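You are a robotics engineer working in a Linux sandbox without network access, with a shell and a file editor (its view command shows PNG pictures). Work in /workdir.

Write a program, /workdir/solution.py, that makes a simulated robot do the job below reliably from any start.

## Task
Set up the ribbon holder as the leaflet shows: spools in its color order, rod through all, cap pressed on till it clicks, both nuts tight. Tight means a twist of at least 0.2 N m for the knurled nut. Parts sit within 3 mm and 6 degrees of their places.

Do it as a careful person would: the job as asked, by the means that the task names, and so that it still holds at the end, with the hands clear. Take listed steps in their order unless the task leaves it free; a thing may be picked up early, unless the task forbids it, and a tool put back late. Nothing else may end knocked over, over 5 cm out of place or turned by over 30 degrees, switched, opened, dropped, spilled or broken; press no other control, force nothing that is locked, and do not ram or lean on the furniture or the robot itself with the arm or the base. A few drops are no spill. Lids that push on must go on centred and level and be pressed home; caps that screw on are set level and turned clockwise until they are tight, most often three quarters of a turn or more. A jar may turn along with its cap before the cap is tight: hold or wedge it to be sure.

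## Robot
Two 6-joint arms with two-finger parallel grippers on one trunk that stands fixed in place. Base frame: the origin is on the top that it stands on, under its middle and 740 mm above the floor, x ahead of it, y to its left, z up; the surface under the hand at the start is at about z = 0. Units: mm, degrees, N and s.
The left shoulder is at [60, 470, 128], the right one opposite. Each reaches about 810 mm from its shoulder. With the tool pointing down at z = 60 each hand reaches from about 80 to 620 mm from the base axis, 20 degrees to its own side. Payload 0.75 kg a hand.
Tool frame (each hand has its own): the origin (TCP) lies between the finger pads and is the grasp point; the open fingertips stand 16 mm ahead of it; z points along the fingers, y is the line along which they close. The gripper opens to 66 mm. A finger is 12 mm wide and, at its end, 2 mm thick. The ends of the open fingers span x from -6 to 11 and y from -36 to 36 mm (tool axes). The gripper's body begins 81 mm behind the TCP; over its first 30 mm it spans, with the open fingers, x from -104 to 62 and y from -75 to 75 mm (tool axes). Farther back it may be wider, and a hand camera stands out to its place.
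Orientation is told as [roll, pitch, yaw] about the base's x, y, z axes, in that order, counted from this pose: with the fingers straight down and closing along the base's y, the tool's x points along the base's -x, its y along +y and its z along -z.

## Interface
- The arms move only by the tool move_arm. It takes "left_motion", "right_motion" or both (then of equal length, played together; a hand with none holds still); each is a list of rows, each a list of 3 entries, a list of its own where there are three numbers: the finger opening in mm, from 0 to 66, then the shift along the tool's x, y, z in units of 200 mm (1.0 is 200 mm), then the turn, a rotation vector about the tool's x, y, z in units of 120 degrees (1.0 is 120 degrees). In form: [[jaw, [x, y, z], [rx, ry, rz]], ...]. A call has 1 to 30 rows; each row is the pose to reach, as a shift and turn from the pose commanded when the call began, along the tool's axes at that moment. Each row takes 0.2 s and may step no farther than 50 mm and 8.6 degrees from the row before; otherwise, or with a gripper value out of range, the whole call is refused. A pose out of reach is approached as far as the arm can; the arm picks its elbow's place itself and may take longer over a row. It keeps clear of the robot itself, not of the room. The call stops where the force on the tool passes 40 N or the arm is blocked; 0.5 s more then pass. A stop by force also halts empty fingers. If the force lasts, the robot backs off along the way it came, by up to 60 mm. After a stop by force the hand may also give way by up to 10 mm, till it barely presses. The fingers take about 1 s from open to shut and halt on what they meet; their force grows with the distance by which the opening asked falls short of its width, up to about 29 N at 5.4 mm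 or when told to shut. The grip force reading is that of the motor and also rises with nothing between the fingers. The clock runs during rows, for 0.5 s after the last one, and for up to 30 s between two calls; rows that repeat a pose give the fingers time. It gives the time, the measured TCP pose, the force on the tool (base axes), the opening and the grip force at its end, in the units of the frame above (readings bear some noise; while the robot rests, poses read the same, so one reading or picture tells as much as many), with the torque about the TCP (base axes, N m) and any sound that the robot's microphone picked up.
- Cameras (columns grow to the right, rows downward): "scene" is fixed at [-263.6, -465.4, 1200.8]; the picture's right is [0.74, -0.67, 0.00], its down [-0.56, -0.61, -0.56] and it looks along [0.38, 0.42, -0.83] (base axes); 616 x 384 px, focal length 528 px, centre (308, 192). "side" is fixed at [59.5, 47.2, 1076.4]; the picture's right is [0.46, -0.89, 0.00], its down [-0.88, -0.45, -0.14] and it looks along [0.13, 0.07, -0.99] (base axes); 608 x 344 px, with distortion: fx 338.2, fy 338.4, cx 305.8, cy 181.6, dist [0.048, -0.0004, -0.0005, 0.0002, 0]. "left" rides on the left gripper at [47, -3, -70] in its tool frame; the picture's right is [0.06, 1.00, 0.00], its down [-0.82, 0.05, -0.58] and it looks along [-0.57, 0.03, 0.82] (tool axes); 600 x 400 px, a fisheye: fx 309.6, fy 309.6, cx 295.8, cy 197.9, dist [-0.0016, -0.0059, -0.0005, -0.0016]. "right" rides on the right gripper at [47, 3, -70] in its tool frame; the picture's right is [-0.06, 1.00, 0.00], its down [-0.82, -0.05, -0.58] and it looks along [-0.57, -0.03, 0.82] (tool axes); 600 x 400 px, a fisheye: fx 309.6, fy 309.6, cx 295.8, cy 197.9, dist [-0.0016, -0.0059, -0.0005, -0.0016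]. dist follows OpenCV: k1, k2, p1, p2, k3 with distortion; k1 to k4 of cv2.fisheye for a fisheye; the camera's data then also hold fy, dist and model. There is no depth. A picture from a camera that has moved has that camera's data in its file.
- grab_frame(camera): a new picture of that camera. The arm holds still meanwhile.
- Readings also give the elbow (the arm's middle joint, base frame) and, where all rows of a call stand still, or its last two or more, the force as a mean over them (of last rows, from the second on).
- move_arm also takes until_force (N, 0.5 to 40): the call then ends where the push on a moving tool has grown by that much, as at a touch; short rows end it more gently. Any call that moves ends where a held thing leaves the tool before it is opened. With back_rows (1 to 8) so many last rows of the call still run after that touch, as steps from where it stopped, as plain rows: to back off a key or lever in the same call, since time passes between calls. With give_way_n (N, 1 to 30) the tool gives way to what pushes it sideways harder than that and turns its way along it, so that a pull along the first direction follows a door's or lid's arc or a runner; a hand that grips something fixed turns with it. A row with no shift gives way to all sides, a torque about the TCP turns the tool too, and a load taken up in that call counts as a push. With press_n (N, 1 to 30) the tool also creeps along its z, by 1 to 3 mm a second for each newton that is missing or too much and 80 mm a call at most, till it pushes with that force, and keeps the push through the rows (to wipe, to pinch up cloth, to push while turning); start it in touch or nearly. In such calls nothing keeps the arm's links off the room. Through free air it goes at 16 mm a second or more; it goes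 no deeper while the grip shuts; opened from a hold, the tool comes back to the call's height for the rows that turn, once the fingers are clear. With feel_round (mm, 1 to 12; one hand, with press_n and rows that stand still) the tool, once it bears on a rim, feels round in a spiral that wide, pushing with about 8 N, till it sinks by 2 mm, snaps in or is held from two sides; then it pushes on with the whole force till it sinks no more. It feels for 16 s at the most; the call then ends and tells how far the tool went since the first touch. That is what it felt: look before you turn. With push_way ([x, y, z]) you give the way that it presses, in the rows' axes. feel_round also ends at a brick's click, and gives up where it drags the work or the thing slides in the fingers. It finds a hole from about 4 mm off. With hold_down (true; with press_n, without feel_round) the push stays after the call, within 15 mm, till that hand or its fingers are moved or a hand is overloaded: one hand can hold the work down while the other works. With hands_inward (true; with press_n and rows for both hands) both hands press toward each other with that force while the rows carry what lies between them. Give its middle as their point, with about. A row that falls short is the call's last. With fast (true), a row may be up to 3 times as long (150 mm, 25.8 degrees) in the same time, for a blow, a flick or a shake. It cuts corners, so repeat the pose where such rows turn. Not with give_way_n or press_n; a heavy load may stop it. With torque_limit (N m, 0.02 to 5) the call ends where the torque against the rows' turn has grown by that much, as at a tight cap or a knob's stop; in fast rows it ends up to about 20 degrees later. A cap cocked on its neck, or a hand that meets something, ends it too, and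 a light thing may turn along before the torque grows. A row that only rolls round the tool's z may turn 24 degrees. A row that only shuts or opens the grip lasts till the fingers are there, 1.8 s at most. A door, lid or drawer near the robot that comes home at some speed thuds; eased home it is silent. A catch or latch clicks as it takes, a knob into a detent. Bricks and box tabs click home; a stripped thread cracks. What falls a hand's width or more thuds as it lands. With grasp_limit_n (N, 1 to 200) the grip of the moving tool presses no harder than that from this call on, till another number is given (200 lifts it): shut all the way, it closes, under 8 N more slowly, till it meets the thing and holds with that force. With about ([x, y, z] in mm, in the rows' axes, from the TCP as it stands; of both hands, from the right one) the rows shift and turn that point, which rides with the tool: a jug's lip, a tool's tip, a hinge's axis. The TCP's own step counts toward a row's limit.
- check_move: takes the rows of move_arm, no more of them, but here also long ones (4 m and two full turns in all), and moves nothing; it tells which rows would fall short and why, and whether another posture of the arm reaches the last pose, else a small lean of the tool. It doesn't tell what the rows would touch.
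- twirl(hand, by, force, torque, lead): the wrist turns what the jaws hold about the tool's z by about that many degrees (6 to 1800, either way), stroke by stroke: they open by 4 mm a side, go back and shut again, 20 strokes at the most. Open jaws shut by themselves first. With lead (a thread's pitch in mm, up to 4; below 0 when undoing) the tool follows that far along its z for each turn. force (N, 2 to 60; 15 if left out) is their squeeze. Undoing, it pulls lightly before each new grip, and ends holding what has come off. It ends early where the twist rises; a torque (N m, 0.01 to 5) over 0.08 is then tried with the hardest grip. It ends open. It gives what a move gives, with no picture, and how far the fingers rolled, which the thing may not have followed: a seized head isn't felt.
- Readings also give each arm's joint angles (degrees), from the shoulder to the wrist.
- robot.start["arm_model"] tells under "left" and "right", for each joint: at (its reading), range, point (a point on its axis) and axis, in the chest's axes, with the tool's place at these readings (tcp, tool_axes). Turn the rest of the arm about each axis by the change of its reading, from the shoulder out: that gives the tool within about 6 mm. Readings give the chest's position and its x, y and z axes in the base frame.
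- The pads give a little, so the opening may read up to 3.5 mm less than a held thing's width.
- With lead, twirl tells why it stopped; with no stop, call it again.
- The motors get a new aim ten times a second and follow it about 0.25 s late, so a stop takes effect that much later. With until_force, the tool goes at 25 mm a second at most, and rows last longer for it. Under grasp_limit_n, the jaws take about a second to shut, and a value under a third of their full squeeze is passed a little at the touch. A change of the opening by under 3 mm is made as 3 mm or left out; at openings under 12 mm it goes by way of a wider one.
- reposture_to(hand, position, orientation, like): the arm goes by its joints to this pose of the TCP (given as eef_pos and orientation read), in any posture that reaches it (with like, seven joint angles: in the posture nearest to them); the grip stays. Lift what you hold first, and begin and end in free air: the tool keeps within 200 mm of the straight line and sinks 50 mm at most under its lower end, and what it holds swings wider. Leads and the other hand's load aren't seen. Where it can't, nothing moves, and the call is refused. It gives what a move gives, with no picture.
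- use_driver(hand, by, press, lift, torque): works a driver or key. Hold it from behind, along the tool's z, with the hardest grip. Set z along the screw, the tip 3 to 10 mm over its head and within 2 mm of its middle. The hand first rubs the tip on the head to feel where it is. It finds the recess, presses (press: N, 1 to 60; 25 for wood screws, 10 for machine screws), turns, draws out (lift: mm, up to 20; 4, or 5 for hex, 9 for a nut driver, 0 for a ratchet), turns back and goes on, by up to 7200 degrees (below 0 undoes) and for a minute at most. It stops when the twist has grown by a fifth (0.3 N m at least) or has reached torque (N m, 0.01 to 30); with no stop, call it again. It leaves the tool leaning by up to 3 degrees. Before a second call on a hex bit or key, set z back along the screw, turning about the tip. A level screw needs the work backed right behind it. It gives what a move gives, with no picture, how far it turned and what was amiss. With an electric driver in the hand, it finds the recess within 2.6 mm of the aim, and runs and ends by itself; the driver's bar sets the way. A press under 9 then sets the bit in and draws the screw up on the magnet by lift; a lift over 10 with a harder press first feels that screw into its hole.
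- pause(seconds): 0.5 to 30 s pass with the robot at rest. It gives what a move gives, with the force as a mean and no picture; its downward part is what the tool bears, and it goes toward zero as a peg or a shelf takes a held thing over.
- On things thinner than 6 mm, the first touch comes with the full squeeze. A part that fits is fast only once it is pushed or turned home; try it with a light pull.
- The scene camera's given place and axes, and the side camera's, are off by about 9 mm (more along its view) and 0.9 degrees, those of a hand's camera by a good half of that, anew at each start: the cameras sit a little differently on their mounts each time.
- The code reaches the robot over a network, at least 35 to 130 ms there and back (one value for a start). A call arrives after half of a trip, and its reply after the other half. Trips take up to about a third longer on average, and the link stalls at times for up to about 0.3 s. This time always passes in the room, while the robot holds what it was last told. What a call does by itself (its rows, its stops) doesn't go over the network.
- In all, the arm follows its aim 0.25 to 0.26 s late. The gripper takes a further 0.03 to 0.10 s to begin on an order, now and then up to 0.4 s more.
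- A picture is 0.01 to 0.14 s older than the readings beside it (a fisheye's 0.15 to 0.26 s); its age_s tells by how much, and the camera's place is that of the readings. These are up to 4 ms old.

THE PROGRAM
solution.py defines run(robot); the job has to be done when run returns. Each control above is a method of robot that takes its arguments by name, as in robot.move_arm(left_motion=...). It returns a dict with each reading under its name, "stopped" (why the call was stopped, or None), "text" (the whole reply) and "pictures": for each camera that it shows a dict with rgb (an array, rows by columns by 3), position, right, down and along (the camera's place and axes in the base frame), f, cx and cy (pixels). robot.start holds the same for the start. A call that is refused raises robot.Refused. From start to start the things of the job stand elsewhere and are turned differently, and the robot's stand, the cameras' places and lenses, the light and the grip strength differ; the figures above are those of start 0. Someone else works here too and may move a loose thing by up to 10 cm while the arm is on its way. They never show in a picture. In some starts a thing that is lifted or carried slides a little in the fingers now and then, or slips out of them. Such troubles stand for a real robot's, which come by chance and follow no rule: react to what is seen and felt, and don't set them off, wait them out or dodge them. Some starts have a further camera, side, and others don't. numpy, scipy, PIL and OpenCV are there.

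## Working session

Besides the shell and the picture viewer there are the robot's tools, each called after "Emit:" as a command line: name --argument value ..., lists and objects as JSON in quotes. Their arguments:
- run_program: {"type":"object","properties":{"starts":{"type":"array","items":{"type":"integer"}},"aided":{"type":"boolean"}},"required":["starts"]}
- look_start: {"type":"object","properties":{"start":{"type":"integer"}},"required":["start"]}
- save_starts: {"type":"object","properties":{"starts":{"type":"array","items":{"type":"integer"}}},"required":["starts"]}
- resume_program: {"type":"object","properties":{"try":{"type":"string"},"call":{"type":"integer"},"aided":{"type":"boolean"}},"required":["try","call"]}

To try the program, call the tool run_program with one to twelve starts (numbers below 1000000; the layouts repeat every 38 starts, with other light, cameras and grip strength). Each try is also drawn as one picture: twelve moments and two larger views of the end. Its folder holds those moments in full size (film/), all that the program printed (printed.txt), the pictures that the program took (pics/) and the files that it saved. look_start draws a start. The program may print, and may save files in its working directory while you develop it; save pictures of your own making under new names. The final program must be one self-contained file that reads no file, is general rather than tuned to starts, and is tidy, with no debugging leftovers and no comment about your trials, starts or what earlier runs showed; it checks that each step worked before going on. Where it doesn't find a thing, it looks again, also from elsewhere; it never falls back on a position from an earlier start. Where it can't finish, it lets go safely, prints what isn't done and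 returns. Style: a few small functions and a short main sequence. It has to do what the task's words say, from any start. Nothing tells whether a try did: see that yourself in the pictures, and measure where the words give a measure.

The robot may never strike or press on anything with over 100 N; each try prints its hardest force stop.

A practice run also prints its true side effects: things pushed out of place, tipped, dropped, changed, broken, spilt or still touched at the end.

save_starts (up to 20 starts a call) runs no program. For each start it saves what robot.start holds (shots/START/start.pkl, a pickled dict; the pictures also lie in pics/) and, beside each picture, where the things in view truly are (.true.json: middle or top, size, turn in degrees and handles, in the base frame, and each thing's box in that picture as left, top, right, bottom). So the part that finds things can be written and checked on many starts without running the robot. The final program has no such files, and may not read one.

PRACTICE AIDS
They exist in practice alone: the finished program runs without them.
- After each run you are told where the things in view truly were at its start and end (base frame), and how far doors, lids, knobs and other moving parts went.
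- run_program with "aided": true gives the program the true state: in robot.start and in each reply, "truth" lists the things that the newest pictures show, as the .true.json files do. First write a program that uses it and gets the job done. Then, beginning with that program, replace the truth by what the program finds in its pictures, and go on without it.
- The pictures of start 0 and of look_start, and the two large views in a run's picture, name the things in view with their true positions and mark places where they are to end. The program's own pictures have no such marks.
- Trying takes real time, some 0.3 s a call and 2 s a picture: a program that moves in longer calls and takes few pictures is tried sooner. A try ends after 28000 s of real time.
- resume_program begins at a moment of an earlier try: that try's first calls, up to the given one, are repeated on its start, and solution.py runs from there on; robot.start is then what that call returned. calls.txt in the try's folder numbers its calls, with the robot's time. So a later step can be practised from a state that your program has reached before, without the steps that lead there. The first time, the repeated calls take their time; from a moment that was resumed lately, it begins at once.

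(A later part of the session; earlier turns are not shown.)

View /workdir/v/a.png

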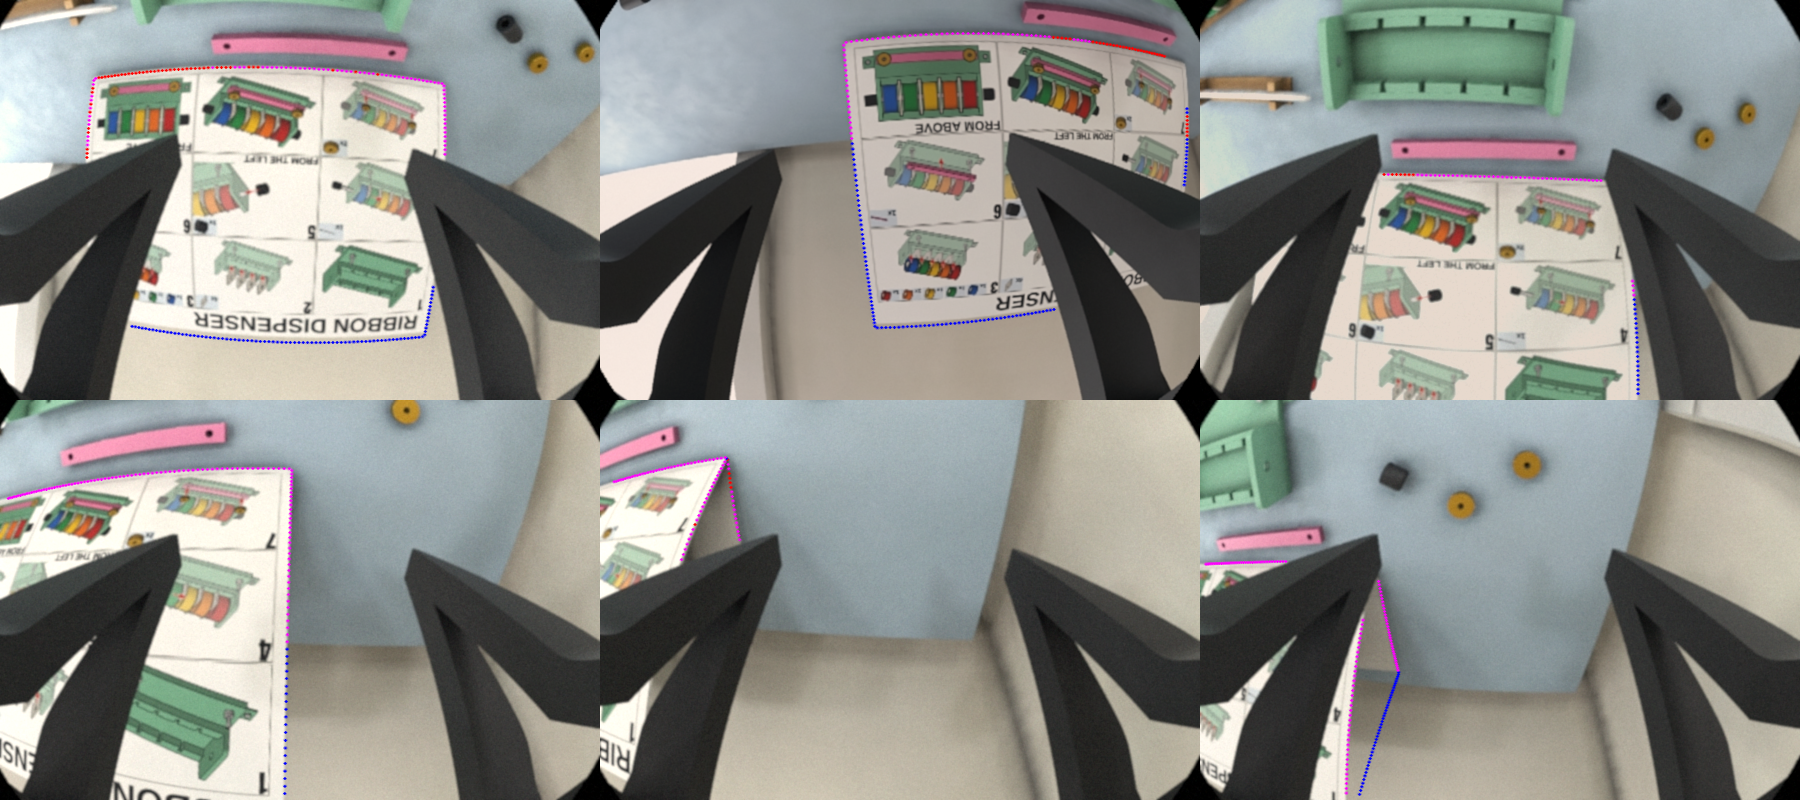

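```bash
cd /workdir && ls && wc -l src/* && cat src/a_geometry.py src/b_shapes.py src/c_parts.py
```

```text
ba0.py
cal.pkl
ds.py
dv.py
exp1.py
exp2.py
exp3.py
exp4.py
exp5.py
exp_head.py
pics
rec.py
runs
shots
solution.py
src
start0
t1.py
t10.py
t11.py
t12.py
t13.py
t14.py
t15.py
t16.py
t17.py
t18.py
t19.py
t2.py
t20.py
t21.py
t3.py
t4.py
t5.py
t6.py
t6b.py
t7.py
t8.py
t9.py
util.py
v
   57 src/a_geometry.py
   84 src/b_shapes.py
  106 src/c_parts.py
  240 src/d_vision.py
  181 src/e_arm.py
   91 src/f_calib.py
  759 total
import cv2
import numpy as np
from scipy.ndimage import gaussian_filter1d
from scipy.optimize import least_squares
from scipy.spatial import ConvexHull
from scipy.spatial.transform import Rotation

# ---------------------------------------------------------------- poses (4 x 4; mm and degrees)

X, Y, Z = np.eye(3)
DOWN = np.diag([-1.0, 1.0, -1.0, 1.0])


def pose(shift=(0, 0, 0), turn=(0, 0, 0)):
    """The pose with this position and rotation vector."""
    result = np.eye(4)
    result[:3, :3] = cv2.Rodrigues(np.radians(np.asarray(turn, float)))[0]
    result[:3, 3] = shift
    return result


def twist(frame):
    """Position and rotation vector of a pose, as six numbers."""
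    return np.r_[frame[:3, 3], Rotation.from_matrix(frame[:3, :3]).as_rotvec(degrees=True)]


def inv(frame):
    return np.linalg.inv(frame)


def apply(frame, points):
    return np.asarray(points, float) @ frame[:3, :3].T + frame[:3, 3]


def unit(vector):
    return vector / (np.linalg.norm(vector, axis=-1, keepdims=True) + 1e-12)


def norm(vector):
    return float(np.linalg.norm(vector))


def shifted(frame, shift):
    return pose(shift) @ frame


def heading(vector):
    return float(np.degrees(np.arctan2(vector[1], vector[0])))


def wrap(angle, period=360):
    return (angle + period / 2) % period - period / 2


def angle_between(a, b):
    return float(np.degrees(np.arccos(np.clip(unit(a) @ unit(b), -1, 1))))


# ---------------------------------------------------------------- shapes


def box(xs, ys, zs):
    return np.array([[x, y, z] for x in xs for y in ys for z in zs], float)


def circle(radius, sides=32):
    angles = np.arange(sides) * 2 * np.pi / sides
    return radius * np.c_[np.cos(angles), np.sin(angles)]


def lathe(axis, profile, at=(0, 0, 0), sides=32):
    """Corners of a convex body of revolution; profile lists (place along the axis, radius)."""
    return np.vstack([np.insert(circle(radius, sides), axis, place, axis=1) for place, radius in profile]) + at


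def plate(half_width, ys, bottom, top, top_radius, bottom_radius=0.0):
    """Corners of an upright plate across y, with rounded corners."""
    arc = circle(1.0, 16)[:5]
    outline = np.vstack([[half_width - top_radius, top - top_radius] + arc * top_radius,
                         [half_width - bottom_radius, bottom + bottom_radius] + arc * [1, -1] * bottom_radius])
    return np.array([[side * x, y, z] for x, z in outline for side in (-1, 1) for y in ys])


def hull_edges(corners):
    """Face planes of a convex body, and its edges as (start, end, one face's normal, the other's)."""
    hull = ConvexHull(corners)
    edges = []
    for face, (triangle, others) in enumerate(zip(hull.simplices, hull.neighbors)):
        for k, other in enumerate(others):
            first, second = hull.equations[[face, other], :3]
            if other > face and first @ second < 0.9999:
                edges.append([*corners[np.delete(triangle, k)], first, second])
    return np.unique(hull.equations.round(6), axis=0), np.array(edges)


def rim_edges(axis, side, centre, radius):
    """The edges round the mouth of a hole in a face that looks along side * axis."""
    ring = lathe(axis, [(0, radius)], sides=16)
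    after = np.roll(ring, -1, axis=0)
    normal = np.tile(np.eye(3)[axis] * side, (len(ring), 1))
    return np.stack([ring * 1.013 + centre, after * 1.013 + centre, normal, -unit(ring + after)], axis=1)


class Shape:
    """A rigid thing made of convex bodies, with points sampled along its edges."""

    def __init__(self, colour, bodies, holes=(), blank=(), step=2.0):
        self.colour = colour
        self.corners = np.vstack([*bodies, *blank])
        hulls = [hull_edges(body) for body in bodies]
        self.solids = [planes for planes, _ in hulls] + [hull_edges(body)[0] for body in blank]
        edges = np.vstack([edges for _, edges in hulls] + [rim_edges(*hole) for hole in holes])
        of_hole = np.arange(len(edges)) >= len(edges) - 16 * len(holes)
        counts = np.maximum(1, np.linalg.norm(edges[:, 1] - edges[:, 0], axis=1) / step).astype(int)
        part = np.concatenate([(np.arange(n) + 0.5) / n for n in counts])[:, None]
        start, end, first, second = np.repeat(edges, counts, axis=0).transpose(1, 0, 2)
        of_hole = np.repeat(of_hole, counts)
        points = start + part * (end - start)
        aside = 0.3 * unit(first - second)
        keep = of_hole | ~(self.holds(points + aside) | self.holds(points - aside))
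        self.points, self.tangents = points[keep], unit(end - start)[keep]
        self.faces, self.of_hole = np.stack([first, second], axis=1)[keep], of_hole[keep]
        self.sharp = (self.faces[:, 0] * self.faces[:, 1]).sum(1) < 0.8

    def holds(self, points, margin=-0.01):
        inside = np.zeros(len(points), bool)
        for planes in self.solids:
            inside |= (points @ planes[:, :3].T + planes[:, 3]).max(1) < margin
        return inside

    def depth(self, eye, rays):
        """How far each ray goes from the eye, in its own lengths, until it meets the shape."""
        nearest = np.full(len(rays), np.inf)
        for planes in self.solids:
            slope = rays @ planes[:, :3].T
            reach = -(planes[:, :3] @ eye + planes[:, 3]) / np.where(np.abs(slope) < 1e-9, 1e-9, slope)
            enter = np.where(slope < -1e-9, reach, 0).max(1)
            leave = np.where(slope < -1e-9, np.inf, reach).min(1)
            nearest = np.minimum(nearest, np.where(enter < leave, enter, np.inf))
        return nearest


# ---------------------------------------------------------------- the parts
# The holder's frame lies on the table under the rod's middle; y runs along the rod, the studs stand at -x.

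TABLE, FLOOR, RAIL_TOP, ROD_HEIGHT, WALL_TOP = -1.3, 10.0, 24.1, 39.0, 59.0
WALL_IN, WALL_OUT, PITCH = 93.15, 101.2, 38.0
STUD_X, STUD_Y, COLLAR_TOP, STUD_TOP = -77.7, 82.2, 19.0, 39.0


def make_holder():
    bodies, blank, holes = [box((-98.3, 42.1), (-WALL_OUT, WALL_OUT), (0, FLOOR))], [], []
    for side in (-1, 1):
        bodies += [plate(42.1, (side * WALL_IN, side * WALL_OUT), FLOOR - 1, WALL_TOP, 8.4),
                   box((-87.2, -63.4), (side * 100, side * 123.2), (0, 1.5)),
                   box((side * 35.2, side * 42.1), (-94, 94), (FLOOR - 1, RAIL_TOP))]
        bodies += [box((side * 26.25, side * 36), (bay * PITCH - 16.55, bay * PITCH + 16.55), (FLOOR - 1, RAIL_TOP))
                   for bay in range(-2, 3)]
        blank += [lathe(2, [(FLOOR, 8), (COLLAR_TOP, 8)], (STUD_X, side * STUD_Y, 0), 12),
                  lathe(2, [(FLOOR, 3.2), (STUD_TOP, 3.2)], (STUD_X, side * STUD_Y, 0), 8)]
        holes += [(1, side, (0, side * WALL_OUT, ROD_HEIGHT), 5.45), (1, -side, (0, side * WALL_IN, ROD_HEIGHT), 5.45)]
    return Shape('holder', bodies, holes, blank, step=2.5)


def make_fingers(opening):
    """Both fingers in the tool's frame."""
    tip = ((-1.3, 15.9, 1.5), (8.6, 15.9, 1.5), (22.3, -40, 17.3), (-11.4, -40, 17.3))
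    root = ((-13, -34), (23, -34), (34, -50), (34, -66), (-20, -66))
    return Shape('dark',
                 [np.array([[x, side * (opening / 2 + y), z] for x, z, thick in tip for y in (0, thick)])
                  for side in (-1, 1)],
                 blank=[np.array([[x, side * (opening / 2 + y), z] for x, z in root for y in (-0.5, 20)])
                        for side in (-1, 1)], step=1.0)


def spins(axis, step):
    return [pose(turn=axis * angle) for angle in range(0, 360, step)]


def grip(centre, closing, tilt=0.0):
    """A tool pose in a part's frame: down on it, closing along a level heading, tilted about that line."""
    return pose(centre, Z * (closing - 90)) @ DOWN @ pose(turn=Y * tilt)


class Kind:
    """A kind of part: its shape, the ways it may lie, the turns that leave it the same and the ways to grip it.

    A rest is the part's pose over the origin with what then carries it; a grip is a tool pose, the width between
    the fingers and a cost."""

    def __init__(self, name, shape, rests, symmetries, grips, mark=None):
        self.name, self.shape, self.rests, self.symmetries, self.grips = name, shape, rests, symmetries, grips
        self.mark = mark or shape.colour
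        self.size = np.linalg.norm(shape.corners, axis=1).max()


def lying(height, turn=(0, 0, 0), support=None):
    return pose(Z * (TABLE + height), turn), support and Shape('wood', [box(*support)])


def make_spool(colour):
    shape = Shape(colour, [lathe(1, [(-12.8, 27.1), (12.8, 27.1)], sides=48)],
                  [(1, side, (0, side * 12.8, 0), 11.8) for side in (-1, 1)])
    rests = [lying(33, support=((-30, 30), (-28, 28), (-33, -19))), lying(28), lying(14, X * 90)]
    grips = [(grip((0, 0, 8), 0), 56, 0), (grip((0, 0, 20), 90), 28, 5)]
    grips += [(grip((0, 0, 0), 0, tilt) @ pose(-Z * 10), 56, 40) for tilt in (-45, 45)]
    return Kind(f'{colour} spool', shape, rests, [a @ b for a in spins(Y, 10) for b in spins(Z, 180)], grips)


HOLDER = make_holder()
LEAFLET = Shape('white', [np.array([[x, y, z] for x, z in ((0, 0), (193, 0), (193, 265)) for y in (-210, 210)])], step=5)
SPOOLS = {colour: make_spool(colour) for colour in ('red', 'orange', 'yellow', 'green', 'blue')}
DIVIDER = Kind(
    'divider',
    Shape('white', [plate(34.6, (-2.1, 2.1), -28, 16, 7.5, 1)], [(1, s, (0, s * 2.1, 0), 7.2) for s in (-1, 1)], step=1.5),
    [lying(33, support=((-30, 30), (-17, 17), (-33, -17))), lying(2, X * 90)],
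    spins(Z, 180),
    [(grip((0, 0, 8), 90, tilt) @ pose(-Z * 6), 4, 0) for tilt in (0, -15, 15, -30, 30)])
ROD = Kind(
    'rod',
    Shape('dark white', [lathe(1, [(-11.5, 9.9), (-10.5, 10.8), (11.3, 10.8)]),
                         lathe(1, [(10, 4.85), (221, 4.85), (230.3, 2.4)], sides=24)]),
    [lying(22, support=((-16, 16), (20, 195), (-22, -6))), lying(11, X * -1.6)],
    spins(Y, 10),
    [(grip((0, 0, 0), 180, tilt) @ pose(-Z * 4), 22, 0) for tilt in (0, -15, -30, -45, -60)], mark='dark')
CAP = Kind(
    'cap',
    Shape('dark', [lathe(1, [(-11.7, 11.3), (9.8, 11.3), (11.7, 9.8)])], [(1, -1, (0, -11.7, 0), 5.5)], step=1),
    [lying(11), lying(12, X * -90)],
    spins(Y, 10),
    [(grip((0, 0, 0), closing, tilt) @ pose(-Z * 8), 22, cost)
     for closing, cost in ((180, 0), (0, 40)) for tilt in (0, -20, 20, -45, 45)])
BAR = Kind(
    'guide bar',
    Shape('pink', [box((-9, 9), (-97.1, 97.1), (-5.4, 5.4))],
          [(2, side, (0, end * STUD_Y, side * 5.4), 3.55) for side in (-1, 1) for end in (-1, 1)]),
    [lying(5.5), lying(9, Y * 90)],
    [a @ b for a in spins(Y, 180) for b in spins(Z, 180)],
    [(grip((0, along, -2.5), 180, tilt) @ pose(-Z * (16 + abs(tilt) / 8)), 18, abs(along - 20) / 4)
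     for along in (20, 0, 45, -25, -50) for tilt in (0, -15, 15, -30, 30)])
NUT = Kind(
    'nut',
    Shape('brass', [lathe(2, [(-4.3, 13.25), (4.3, 13.25)])], [(2, 1, (0, 0, 4.3), 3.1)],
          blank=[lathe(2, [(-8.7, 6), (-4, 6)], sides=8)], step=1),
    [lying(8.7)],
    spins(Z, 15),
    [(grip((0, 0, -5), 90, tilt) @ pose(-Z * (16 + abs(tilt) / 8)), 26.5, tilt * 5) for tilt in (0, 20, 40)])
```

```bash
cd /workdir && cat src/d_vision.py
```

```text
# ---------------------------------------------------------------- pictures

# hue from, hue to, least and most saturation, least and most brightness (the table's is 1)
COLOURS = {
    'holder': (105, 165, 0.12, 0.6, 0.12, 9),
    'pink': (320, 355, 0.2, 0.7, 0.2, 9),
    'brass': (33, 52, 0.58, 2, 0.15, 1.3),
    'white': (5, 80, 0.025, 0.38, 0.45, 9),
    'dark': (0, 360, -1, 0.3, -1, 0.53),
    'red': (348, 372, 0.4, 2, 0.2, 9),
    'orange': (13, 28, 0.58, 2, 0.5, 9),
    'yellow': (35, 58, 0.5, 2, 0.5, 9),
    'green': (115, 160, 0.42, 2, 0.15, 9),
    'blue': (203, 235, 0.36, 2, 0.2, 9),
}
TABLE_RGB = np.array([0.92, 0.98, 1.0])


def ramp(value, edge, width):
    return np.clip((value - edge) / width + 0.5, 0, 1)


class Picture:
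    """A hand camera's picture, white-balanced, with the camera's pose and what hides parts of it."""

    def __init__(self, data, frame, gains):
        self.data, self.frame, self.hiding = data, frame, []
        self.rgb = data['rgb'].astype(np.float32) * np.float32(gains)
        shades = self.rgb[::3, ::3].reshape(-1, 3) / TABLE_RGB
        table = shades[(np.ptp(shades, axis=1) < 0.07 * shades[:, 1]) & (shades[:, 1] > 0.45), 1]
        if len(table) > 1500:
            self.rgb /= np.median(table)
        self.hsv = cv2.cvtColor(cv2.GaussianBlur(self.rgb, (0, 0), 0.8), cv2.COLOR_RGB2HSV)
        self.focal = np.array([data['f'], data['fy']])
        self.centre = np.array([data['cx'], data['cy']])
        self.masks = {}
        self.clear = np.zeros(self.rgb.shape[:2], np.float32)
        cv2.circle(self.clear, tuple(self.centre.astype(int).tolist()), int(self.focal[0]) - 4, 1.0, -1)
        cv2.rectangle(self.clear, (0, 0), (self.clear.shape[1] - 1, self.clear.shape[0] - 1), 0.0, 7)

    def bend(self, angle):
        return angle * (1 + sum(k * angle ** (2 * n + 2) for n, k in enumerate(self.data['dist'])))

    def project(self, points):
        local = apply(inv(self.frame), points)
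        radius = np.hypot(local[..., 0], local[..., 1]) + 1e-9
        angle = np.minimum(np.arctan2(radius, local[..., 2]), 1.4)
        return local[..., :2] * (self.bend(angle) / radius)[..., None] * self.focal + self.centre

    def rays(self, pixels):
        offset = (np.asarray(pixels, float) - self.centre) / self.focal
        angle = bent = np.linalg.norm(offset, axis=-1, keepdims=True)
        for _ in range(4):
            angle = angle + bent - self.bend(angle)
        return np.concatenate([unit(offset) * np.sin(angle), np.cos(angle)], axis=-1) @ self.frame[:3, :3].T

    def at_height(self, pixels, height):
        rays = self.rays(pixels)
        return self.frame[:3, 3] + rays * (height - self.frame[2, 3]) / np.minimum(rays[..., 2:], -1e-3)

    def covered(self, shape, frame):
        """Which pixels a shape covers."""
        rows, columns = self.clear.shape
        rays = self.rays(np.mgrid[1.5:columns:4, 1.5:rows:4].T.reshape(-1, 2)) @ frame[:3, :3]
        hit = np.isfinite(shape.depth(apply(inv(frame), self.frame[:3, 3]), rays))
        return cv2.dilate(cv2.resize(np.float32(hit).reshape(-1, columns // 4), (columns, rows)), None, iterations=2)

    def shows(self, pixels):
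        return sample(self.clear, pixels) > 0.6

    def unhidden(self, points, things):
        """Which points lie behind none of the things."""
        free = np.ones(len(points), bool)
        for shape, frame in things:
            eye = apply(inv(frame), self.frame[:3, 3])
            free[free] = shape.depth(eye, apply(inv(frame), points[free]) - eye) > 0.995
        return free

    def mask(self, colour):
        """How well each pixel matches a colour, from 0 to 1."""
        if ' ' in colour and colour not in self.masks:
            self.masks[colour] = np.maximum(*[self.mask(each) for each in colour.split()])
        if colour not in self.masks:
            hue, saturation, value = cv2.split(self.hsv)
            low, high, pale, deep, dim, bright = COLOURS[colour]
            fits = ramp(saturation, pale, 0.02 + 0.2 * abs(pale)) * ramp(-saturation, -deep, 0.08)
            fits *= ramp(value, dim, 0.1) * ramp(-value, -bright, 0.15)
            if high - low < 360:
                fits *= ramp(-np.abs(wrap(hue - (low + high) / 2)), (low - high) / 2, 8)
            self.masks[colour] = fits.astype(np.float32)
        return self.masks[colour]


def sample(image, pixels):
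    if pixels.size == 0:
        return np.zeros(pixels.shape[:-1] + image.shape[2:], np.float32)
    grid = np.float32(pixels).reshape(-1, pixels.shape[-2], 2)
    values = cv2.remap(image, grid, None, cv2.INTER_LINEAR, borderMode=cv2.BORDER_REPLICATE)
    return values.reshape(pixels.shape[:-1] + image.shape[2:])


# ---------------------------------------------------------------- fitting shapes to edges


def visible_edges(picture, shape, frame, outline_only):
    """Edge points that should show: their indices, pixels, outward normals and which lie on the outline."""
    eye = apply(inv(frame), picture.frame[:3, 3])
    facing = (shape.faces * unit(eye - shape.points)[:, None]).sum(2)
    contour = (facing.prod(1) < 0) & (facing.max(1) > 0.12 * shape.sharp) & ~shape.of_hole
    crease = shape.sharp & (facing.min(1) > 0.2) | shape.of_hole & (facing[:, 0] > 0.2)
    index = np.flatnonzero(contour if outline_only else contour | crease)
    index = index[picture.unhidden(apply(frame, shape.points[index]), [(shape, frame)])]
    points = apply(frame, shape.points[index])
    pixels = picture.project(points)
    along = unit(picture.project(points + 0.1 * shape.tangents[index] @ frame[:3, :3].T) - pixels)
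    normals = along[:, ::-1] * [1, -1]
    outward = picture.project(points + 0.1 * shape.faces[index].sum(1) @ frame[:3, :3].T) - pixels
    normals *= np.sign((normals * outward).sum(1))[:, None]
    beyond = picture.rays(pixels + 3 * normals) @ frame[:3, :3]
    outline = contour[index] & np.isinf(shape.depth(eye, beyond))
    keep = outline if outline_only else np.ones(len(index), bool)
    return index[keep], pixels[keep], normals[keep], outline[keep]


def match_edges(picture, shape, frame, reach):
    """Looks up to reach pixels across each edge; returns points, pixels found, normals and weights."""
    coarse = reach > 5
    edges = visible_edges(picture, shape, frame, coarse)
    seen = picture.shows(edges[1]) & picture.unhidden(apply(frame, shape.points[edges[0]]), picture.hiding)
    index, pixels, normals, outline = (part[seen] for part in edges)
    if len(index) == 0:
        return np.zeros((0, 3)), pixels, normals, np.zeros(0)
    stride = 1.0 if coarse else 0.5
    steps = np.arange(-reach - 3, reach + 3.1, stride)
    lines = pixels[:, None] + steps[:, None] * normals[:, None]
    fits = sample(picture.mask(shape.colour), lines)
    before, after = np.roll(fits, int(2.5 / stride), 1), np.roll(fits, -int(2.5 / stride), 1)
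    if coarse:
        strength = -gaussian_filter1d(fits, 1.5, axis=1, order=1) * 0.5
    else:
        along = normals[:, None, ::-1] * [1, -1]
        colours = sum(sample(picture.rgb, lines + k * along) for k in (-1.2, 0, 1.2)) / 3
        slope = gaussian_filter1d(colours, 1.4, axis=1, order=1) / stride
        grey = slope.mean(2)
        strength = np.sqrt(grey ** 2 + 3 * ((slope - grey[..., None]) ** 2).sum(2))
    peak = (strength >= np.roll(strength, 1, 1)) & (strength > np.roll(strength, -1, 1)) & (np.abs(steps) <= reach)
    gate = np.where(outline[:, None], np.clip(1.5 * (before - after), 0, 1), np.maximum(before, after))
    score = np.minimum(strength, 0.12) * gate * peak * picture.shows(lines)
    rows, best = np.arange(len(index)), np.clip((score * np.exp(-(steps / reach) ** 2)).argmax(1), 1, len(steps) - 2)
    low, top, high = (strength[rows, best + k] for k in (-1, 0, 1))
    offset = steps[best] + stride * np.clip(0.5 * (high - low) / (2 * top - low - high + 1e-9), -1, 1)
    return shape.points[index], pixels + offset[:, None] * normals, normals, ramp(score[rows, best], 0.035, 0.05)


def edge_system(picture, matches, frame, pivot):
    """Edge misses in pixels, and how they change as the thing moves about the pivot."""
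    local, found, normals, _ = matches
    points = apply(frame, local)
    pixels = picture.project(points)
    pull = np.stack([((picture.project(points + 0.01 * axis) - pixels) * normals).sum(1) * 100
                     for axis in pivot[:3, :3].T], axis=1)
    turn = np.cross(apply(inv(pivot), points), pull) * np.pi / 180
    return ((found - pixels) * normals).sum(1), np.c_[pull, turn]


class Fit:
    """A fitted pose, the share of edges that agree with it, their number and what they tell about it."""

    def __init__(self, frame, share, count, information):
        self.frame, self.share, self.count, self.information = frame, share, count, information


def fit(shape, pictures, guess, sigma, reaches=(12, 8, 4, 3, 2), pivot=None):
    """Moves a shape from a guess onto its edges; sigma is the guess's doubt along and about the pivot's axes."""
    pivot = guess if pivot is None else pivot
    offset, prior, change = inv(pivot) @ guess, np.diag(1.0 / np.square(sigma)), np.zeros(6)
    for reach in reaches:
        matches = [match_edges(picture, shape, pivot @ offset, reach) for picture in pictures]
        trust = np.concatenate([match[3] for match in matches])
        for scale in (0.6, 0.35, 0.25):
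            systems = [edge_system(p, m, pivot @ offset, pivot) for p, m in zip(pictures, matches)]
            miss, slope = (np.concatenate(part) for part in zip(*systems))
            weight = trust / (1 + (miss / (scale * reach)) ** 2) ** 2 / max(1.0, reach / 3) ** 2
            information = slope.T @ (slope * weight[:, None])
            step = np.linalg.solve(information + prior, slope.T @ (weight * miss) - prior @ change)
            change += step
            pivot = pivot @ pose(step[:3], step[3:])
    agree = int(((np.abs(miss) < 1.0) & (trust > 0.3)).sum())
    return Fit(pivot @ offset, agree / max(1, len(miss)), agree, information)


def outline_scores(shape, picture, frame, shifts):
    """For each shift of a pose: how well the outline frames the shape's colour, and how much of it shows."""
    index, _, normals, _ = visible_edges(picture, shape, frame, True)
    if len(index) < 8:
        return np.zeros((2, len(shifts)))
    some = slice(None, None, 1 + len(index) // 70)
    pixels = picture.project(apply(frame, shape.points[index[some]]) + shifts[:, None])
    mask, shown = picture.mask(shape.colour), picture.shows(pixels)
    contrast = sum(sample(mask, pixels - k * normals[some]) - sample(mask, pixels + k * normals[some]) for k in (1.5, 4))
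    return (contrast * shown).mean(1) / 2, shown.mean(1)


def level_grid(span, stride):
    steps = np.arange(-span, span + 0.1, stride)
    return np.array([[x, y, 0] for x in steps for y in steps])


def seek(shape, pictures, guess, shifts, yaws=(0,), most=1):
    """The shifts and turns of a guess, apart from each other, whose outlines best frame the shape's colour."""
    frames = [pose(guess[:3, 3], Z * yaw) @ shifted(guess, -guess[:3, 3]) for yaw in yaws]
    scores = np.array([sum(outline_scores(shape, picture, frame, shifts)[0] for picture in pictures)
                       for frame in frames])
    best = []
    while len(best) < most and (not best or scores.max() > 0.2):
        turn, place = np.unravel_index(scores.argmax(), scores.shape)
        best.append(shifted(frames[turn], shifts[place]))
        scores[:, np.linalg.norm(shifts - shifts[place], axis=1) < 25] = -1
    return best


def blobs(picture, colour, height):
    """For each patch of a colour, points spread over it as if it lay at that height, and its area there."""
    mask = cv2.morphologyEx(np.uint8(picture.mask(colour) * picture.clear > 0.5), cv2.MORPH_OPEN, np.ones((3, 3)))
    count, labels = cv2.connectedComponents(cv2.morphologyEx(mask, cv2.MORPH_CLOSE, np.ones((7, 7))))
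    for label in range(1, count):
        points = picture.at_height(np.argwhere(labels == label)[:, ::-1], height)
        points = points[np.linalg.norm(points - picture.frame[:3, 3], axis=1) < 1.6 * (picture.frame[2, 3] - height)]
        if len(points) > 40:
            cells = np.unique((points[:, :2] / 3).round(), axis=0) * 3
            yield np.c_[cells, np.zeros(len(cells))], 9 * len(cells)


def table_gains(rgb):
    """Gains that give the table, which fills most of a picture's upper part, its known colour."""
    pixels = np.float32(rgb[10:140, 60:540]).reshape(-1, 3) + 1
    plain = (pixels.min(1) > 0.62 * pixels.max(1)) & (pixels.max(1) > 60) & (pixels[:, 2] > 0.9 * pixels[:, 1])
    return TABLE_RGB / np.median(pixels[plain] if plain.sum() > 2000 else pixels, axis=0)
```

```bash
cd /workdir && cat src/e_arm.py src/f_calib.py
```

```text
# ---------------------------------------------------------------- an arm

JOINTS = [0, 1, 3, 4, 5, 6]
OPEN = 66.0
HOLDER_NEAR = np.array([345.0, 110.0, 0.0])


class Trouble(Exception):
    """A step did not work."""


def rotation_of(columns, position):
    frame = pose(position)
    frame[:3, :3] = Rotation.from_matrix(np.transpose(columns)).as_matrix()
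    return frame


class Arm:
    """One arm, with its joint errors, its friction and its camera's place."""

    def __init__(self, robot, side):
        self.robot, self.side = robot, side
        model = robot.start['arm_model'][side]
        self.chest = rotation_of(robot.start['chest axes'], robot.start['chest position'])
        self.axes, self.points = unit(np.array(model['axis'])[JOINTS]), np.array(model['point'])[JOINTS]
        self.rest, self.limits = np.array(model['at'])[JOINTS], np.array(model['range'])[JOINTS].T
        self.home = rotation_of(model['tool_axes'], model['tcp'])
        self.base = pose(-HOLDER_NEAR)
        self.offsets = np.zeros(6)
        self.friction = np.array([0.15, 0.85, 0.4, 0.15, 0.2, 0.2])
        self.bias = np.zeros(6)
        self.jaw = OPEN
        self.note(robot.start)
        self.command = self.angles.copy()
        data = robot.start['pictures'][side]
        camera = rotation_of([data['right'], data['down'], data['along']], data['position'])
        self.mount = inv(self.forward(self.angles)) @ self.base @ camera
        self.gains = table_gains(data['rgb'])

    def chain(self, angles):
        """The tool's pose at these joint angles, and how it moves per degree of each joint."""
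        frame, axes, points = self.base @ self.chest, [], []
        for axis, point, change in zip(self.axes, self.points, angles - self.rest):
            turn = pose(turn=axis * change)
            turn[:3, 3] = point - turn[:3, :3] @ point
            frame = frame @ turn
            axes.append(frame[:3, :3] @ axis)
            points.append(apply(frame, point))
        frame = frame @ self.home
        return frame, np.c_[np.radians(np.cross(axes, frame[:3, 3] - np.array(points))), axes].T

    def forward(self, angles):
        return self.chain(angles)[0]

    def solve(self, goal, angles):
        """Joint angles for a pose, found from the given ones; None if it is out of reach."""
        for _ in range(40):
            frame, slopes = self.chain(angles)
            miss = np.r_[goal[:3, 3] - frame[:3, 3], twist(goal @ inv(frame))[3:]]
            if norm(miss) < 0.002:
                return angles
            step = np.linalg.solve(slopes.T @ slopes + 1e-4 * np.eye(6), slopes.T @ miss)
            angles = angles + step / max(1.0, np.abs(step[:5]).max() / 15)
            angles[2] = max(angles[2], 4.0)
        return None

    def posture(self, goal, margin=8):
        """Joint angles for a true pose, well inside their ranges; None if there are none."""
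        offset = apply(inv(self.base @ self.chest), goal[:3, 3]) - self.points[1]
        swing = self.rest[0] + self.axes[0, 2] * wrap(heading(offset) - heading(self.points[4] - self.points[1]))
        angles = self.solve(goal, np.array([swing, 15, 80, 0, 80, 0]))
        if angles is None:
            return None
        angles[5] = wrap(angles[5])
        slack = np.minimum(angles - self.offsets - self.limits[0], self.limits[1] - angles + self.offsets)
        return angles if slack.min() > margin and slack[2] > 2 * margin and angles[4] > 15 else None

    def note(self, reply):
        self.reply = reply
        turn = Rotation.from_euler('xyz', reply[f'{self.side}_orientation'], degrees=True).as_rotvec(degrees=True)
        read = np.array(reply[f'{self.side}_joint angles'])[JOINTS]
        frame, slopes = self.chain(read)
        told = self.base @ pose(reply[f'{self.side}_eef_pos'], turn) @ DOWN
        miss = np.r_[told[:3, 3] - frame[:3, 3], twist(told @ inv(frame))[3:]]
        weights = np.repeat([1 / 0.13, 1 / 0.04], 3) ** 2
        self.angles = read + np.linalg.solve(slopes.T * weights @ slopes + np.eye(6) / 0.035 ** 2,
                                             slopes.T * weights @ miss)
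        self.opening = reply[f'{self.side}_opening']
        self.force = np.array(reply[f'{self.side}_force'])

    @property
    def shoulder(self):
        return apply(self.base @ self.chest, self.points[1])

    @property
    def tool(self):
        """Where the tool truly is."""
        return self.forward(self.angles + self.offsets)

    def play(self, commands, **options):
        """Sends a list of joint commands as rows of move_arm."""
        for first in range(0, len(commands), 30):
            batch, start = commands[first:first + 30], inv(self.forward(self.command))
            steps = [twist(start @ self.forward(command)) for command in batch]
            rows = [[float(self.jaw), (step[:3] / 200).tolist(), (step[3:] / 120).tolist()] for step in steps]
            self.note(self.robot.move_arm(**{f'{self.side}_motion': rows}, **options))
            self.command = self.angles + self.bias if self.reply['stopped'] else batch[-1]
            if self.reply['stopped']:
                return

    def path(self, start, goal, speed):
        """True joint angles, row by row, along a straight line; big turns go the way the wrist allows."""
        frame = self.forward(start)
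        change = twist(inv(frame) @ goal)
        swings = norm(change[3:]) > 25 or norm(change[:3]) > 200
        end = self.posture(goal, 3) if swings else self.solve(goal, start)
        if end is None:
            raise Trouble(f'the {self.side} arm does not reach {goal[:3, 3].round()}')
        turn = np.abs(end - start)[3:].max() if swings else 0
        count = int(np.ceil(max(norm(change[:3]) / speed, norm(change[3:]) / 6, turn / 6, 1)))
        route = []
        for part in np.arange(1, count + 1) / count:
            between = start + part * (end - start)
            waypoint = self.forward(between) if swings else frame @ pose(turn=part * change[3:])
            waypoint[:3, 3] = frame[:3, 3] + part * (goal[:3, 3] - frame[:3, 3])
            exact = self.solve(waypoint, between)
            route.append(between if exact is None else exact)
        return route

    def move(self, *goals, speed=30, rest=1, learn=True, **options):
        """Takes the tool through true poses, with each joint's friction allowed for; speed is mm a row."""
        route = [self.angles + self.offsets]
        for goal in goals:
            route += self.path(route[-1], goal, speed)
        route = np.array(route) - self.offsets
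        ahead = route[np.minimum(np.arange(1, len(route)), len(route) - 1)]
        behind = route[np.maximum(np.arange(len(route) - 1) - 3, 0)]
        pushes = np.clip((ahead - behind) / 0.08, -1, 1)
        commands = list(route[1:] + self.bias + pushes * self.friction)
        self.play(self.bridged(commands + [commands[-1]] * rest), **options)
        if learn and not self.reply['stopped']:
            miss = np.clip(route[-1] - self.angles, -1, 1)
            self.bias += 0.5 * miss
            self.friction = np.clip(self.friction + 0.3 * miss * pushes[-1], 0.03, 1.6)

    def bridged(self, commands):
        """The commands, with more put in wherever a step is too long for one row."""
        result = [self.command]
        for command in commands:
            step = twist(inv(self.forward(result[-1])) @ self.forward(command))
            count = int(max(norm(step[:3]) / 45, norm(step[3:]) / 8)) + 1
            result += list(np.linspace(result[-1], command, count + 1)[1:])
        return result[1:]

    def restart(self, goal=None):
        """Goes to a pose in free air by an absolute order, so that the commanded pose is known again."""
        angles = (self.angles if goal is None else self.posture(goal, 3) - self.offsets) + self.bias
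        frame = inv(self.base) @ self.forward(angles)
        turn = Rotation.from_matrix((frame @ DOWN)[:3, :3]).as_euler('xyz', degrees=True)
        self.note(self.robot.reposture_to(hand=self.side, position=frame[:3, 3].tolist(), orientation=turn.tolist(),
                                          like=np.insert(angles, 2, 0).tolist()))
        self.command = angles

    def set_jaw(self, opening):
        self.jaw = float(np.clip(opening, 0, OPEN))
        self.play([self.command] * 2)

    def settle(self, seconds=0.6):
        self.note(self.robot.pause(seconds=seconds))

    def look(self):
        self.settle()
        data = self.robot.grab_frame(camera=self.side)['pictures'][self.side]
        return self.picture(data)

    def picture(self, data):
        """A picture of this hand's camera, with the fingers masked."""
        picture = Picture(data, self.tool @ self.mount, self.gains)
        picture.clear *= 1 - picture.covered(make_fingers(max(self.opening, 0.5)), self.tool)
        return picture


# ---------------------------------------------------------------- calibration on the holder

ORIGIN = np.eye(4)
# the tool's yaw, its lean sideways and towards the shoulder, and its distance from the holder
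CALIBRATION_VIEWS = ((0, 0, 0, 190), (50, -15, 0, 130), (100, 10, 10, 150), (30, 20, 20, 110),
                     (-40, 0, 25, 170), (-90, -15, 0, 120), (-45, 15, 0, 100), (10, -10, 5, 100))
# doubts about the base's pose, the joint readings and the camera's mount
CALIBRATION_DOUBT = np.r_[100, 100, 5, 0.7, 0.7, 20, [0.6] * 3, [3] * 3, [5] * 3, [0.5] * 3]


def hand_pose(position, yaw=0.0, lean=(0, 0, 0)):
    """The tool pointing down, turned by yaw, then leaned by a rotation vector."""
    return pose(position, lean) @ pose(turn=Z * yaw) @ DOWN


def backed(frame, distance):
    return frame @ pose(-Z * distance)


class Calibration:
    """Finds where an arm stands in the holder's frame, its joints' errors and its camera's mount."""

    def __init__(self, arm):
        self.arm, self.base, self.mount = arm, arm.base, arm.mount
        self.state, self.sightings = np.zeros(18), {}

    def adopt(self, state):
        self.arm.base = pose(state[:3], state[3:6]) @ self.base
        self.arm.offsets = state[6:12].copy()
        self.arm.mount = pose(state[12:15], state[15:]) @ self.mount

    def misses(self, state):
        self.adopt(state)
        arm, result = self.arm, [state / CALIBRATION_DOUBT]
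        for angles, seen, scale in self.sightings.values():
            tool = ORIGIN if angles is None else arm.forward(angles + arm.offsets)
            result.append(scale @ twist(inv(tool @ arm.mount @ seen)))
        return np.concatenate(result)

    def add(self, angles, picture, found, floor):
        """Takes in a sighting of the holder, or of the fingers if there are no joint angles."""
        doubt = 9 * inv(found.information + 1e-3 * np.eye(6)) + np.diag(np.repeat(floor, 3) ** 2)
        self.sightings[picture] = angles, inv(picture.frame) @ found.frame, np.linalg.cholesky(inv(doubt)).T
        for _ in range(3):
            miss = self.misses(self.state)
            slopes = np.array([self.misses(self.state + step) - miss for step in 0.01 * np.eye(18)]) * 100
            weight = np.r_[np.ones(18), 1 / np.hypot(1, miss[18:] / 3)]
            self.state -= np.linalg.solve(slopes * weight @ slopes.T, slopes * weight @ miss)
        self.adopt(self.state)

    def see_holder(self, angles, picture):
        picture.frame = self.arm.forward(angles + self.arm.offsets) @ self.arm.mount
        found = fit(HOLDER, [picture], ORIGIN, (6, 6, 6, 2, 2, 2), (20, 12, 8, 4, 3, 2))
        for span, turn in ((24, 8), (90, 24)):
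            if found.share < 0.75:
                guess = seek(HOLDER, [picture], ORIGIN, level_grid(span, span / 12), np.arange(-turn, turn + 1, 4))[0]
                other = fit(HOLDER, [picture], guess, (15, 15, 15, 4, 4, 4), (20, 12, 12, 8, 4, 4, 3, 2))
                found = max(found, other, key=lambda each: each.count)
        log(self.arm.side, 'holder', round(found.share, 2), found.count, twist(found.frame).round(1))
        if found.share > 0.6 and found.count > 100:
            self.add(angles, picture, found, (0.2, 0.08))

    def see_fingers(self, picture):
        picture = Picture(picture.data, self.arm.mount, self.arm.gains)
        found = fit(make_fingers(self.arm.opening), [picture], ORIGIN, (5, 5, 5, 1, 1, 2), (30, 20, 12, 8, 4, 3, 2))
        log(self.arm.side, 'fingers', round(found.share, 2), found.count, twist(found.frame).round(1))
        if found.share > 0.5:
            self.add(None, picture, found, (0.3, 0.4))

    def run(self):
        arm, views = self.arm, []
        target = np.array([-20, np.sign(arm.shoulder[1]) * 25, 30])
        for yaw, sideways, least, distance in CALIBRATION_VIEWS:
            out = unit((target - arm.shoulder) * [1, 1, 0])
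            yaw = heading(out) + yaw * np.sign(arm.shoulder[1])
            tools = [backed(hand_pose(target, yaw, np.cross(out, Z) * lean + out * sideways), distance)
                     for lean in range(least, 46, 5)]
            tools = [tool for tool in tools if arm.posture(tool, 12) is not None and tool[2, 3] > 105]
            if tools:
                arm.move(tools[0])
                picture = arm.look()
                views.append((arm.angles, picture))
                self.see_holder(*views[-1])
        for angles, picture in views[:3]:
            self.see_fingers(picture)
            self.see_holder(angles, picture)
        if sum(picture in self.sightings for _, picture in views) < 4:
            raise Trouble(f'the {arm.side} camera does not find the holder')
        log(self.state, 'rms', np.sqrt((self.misses(self.state)[18:] ** 2).mean()))
```

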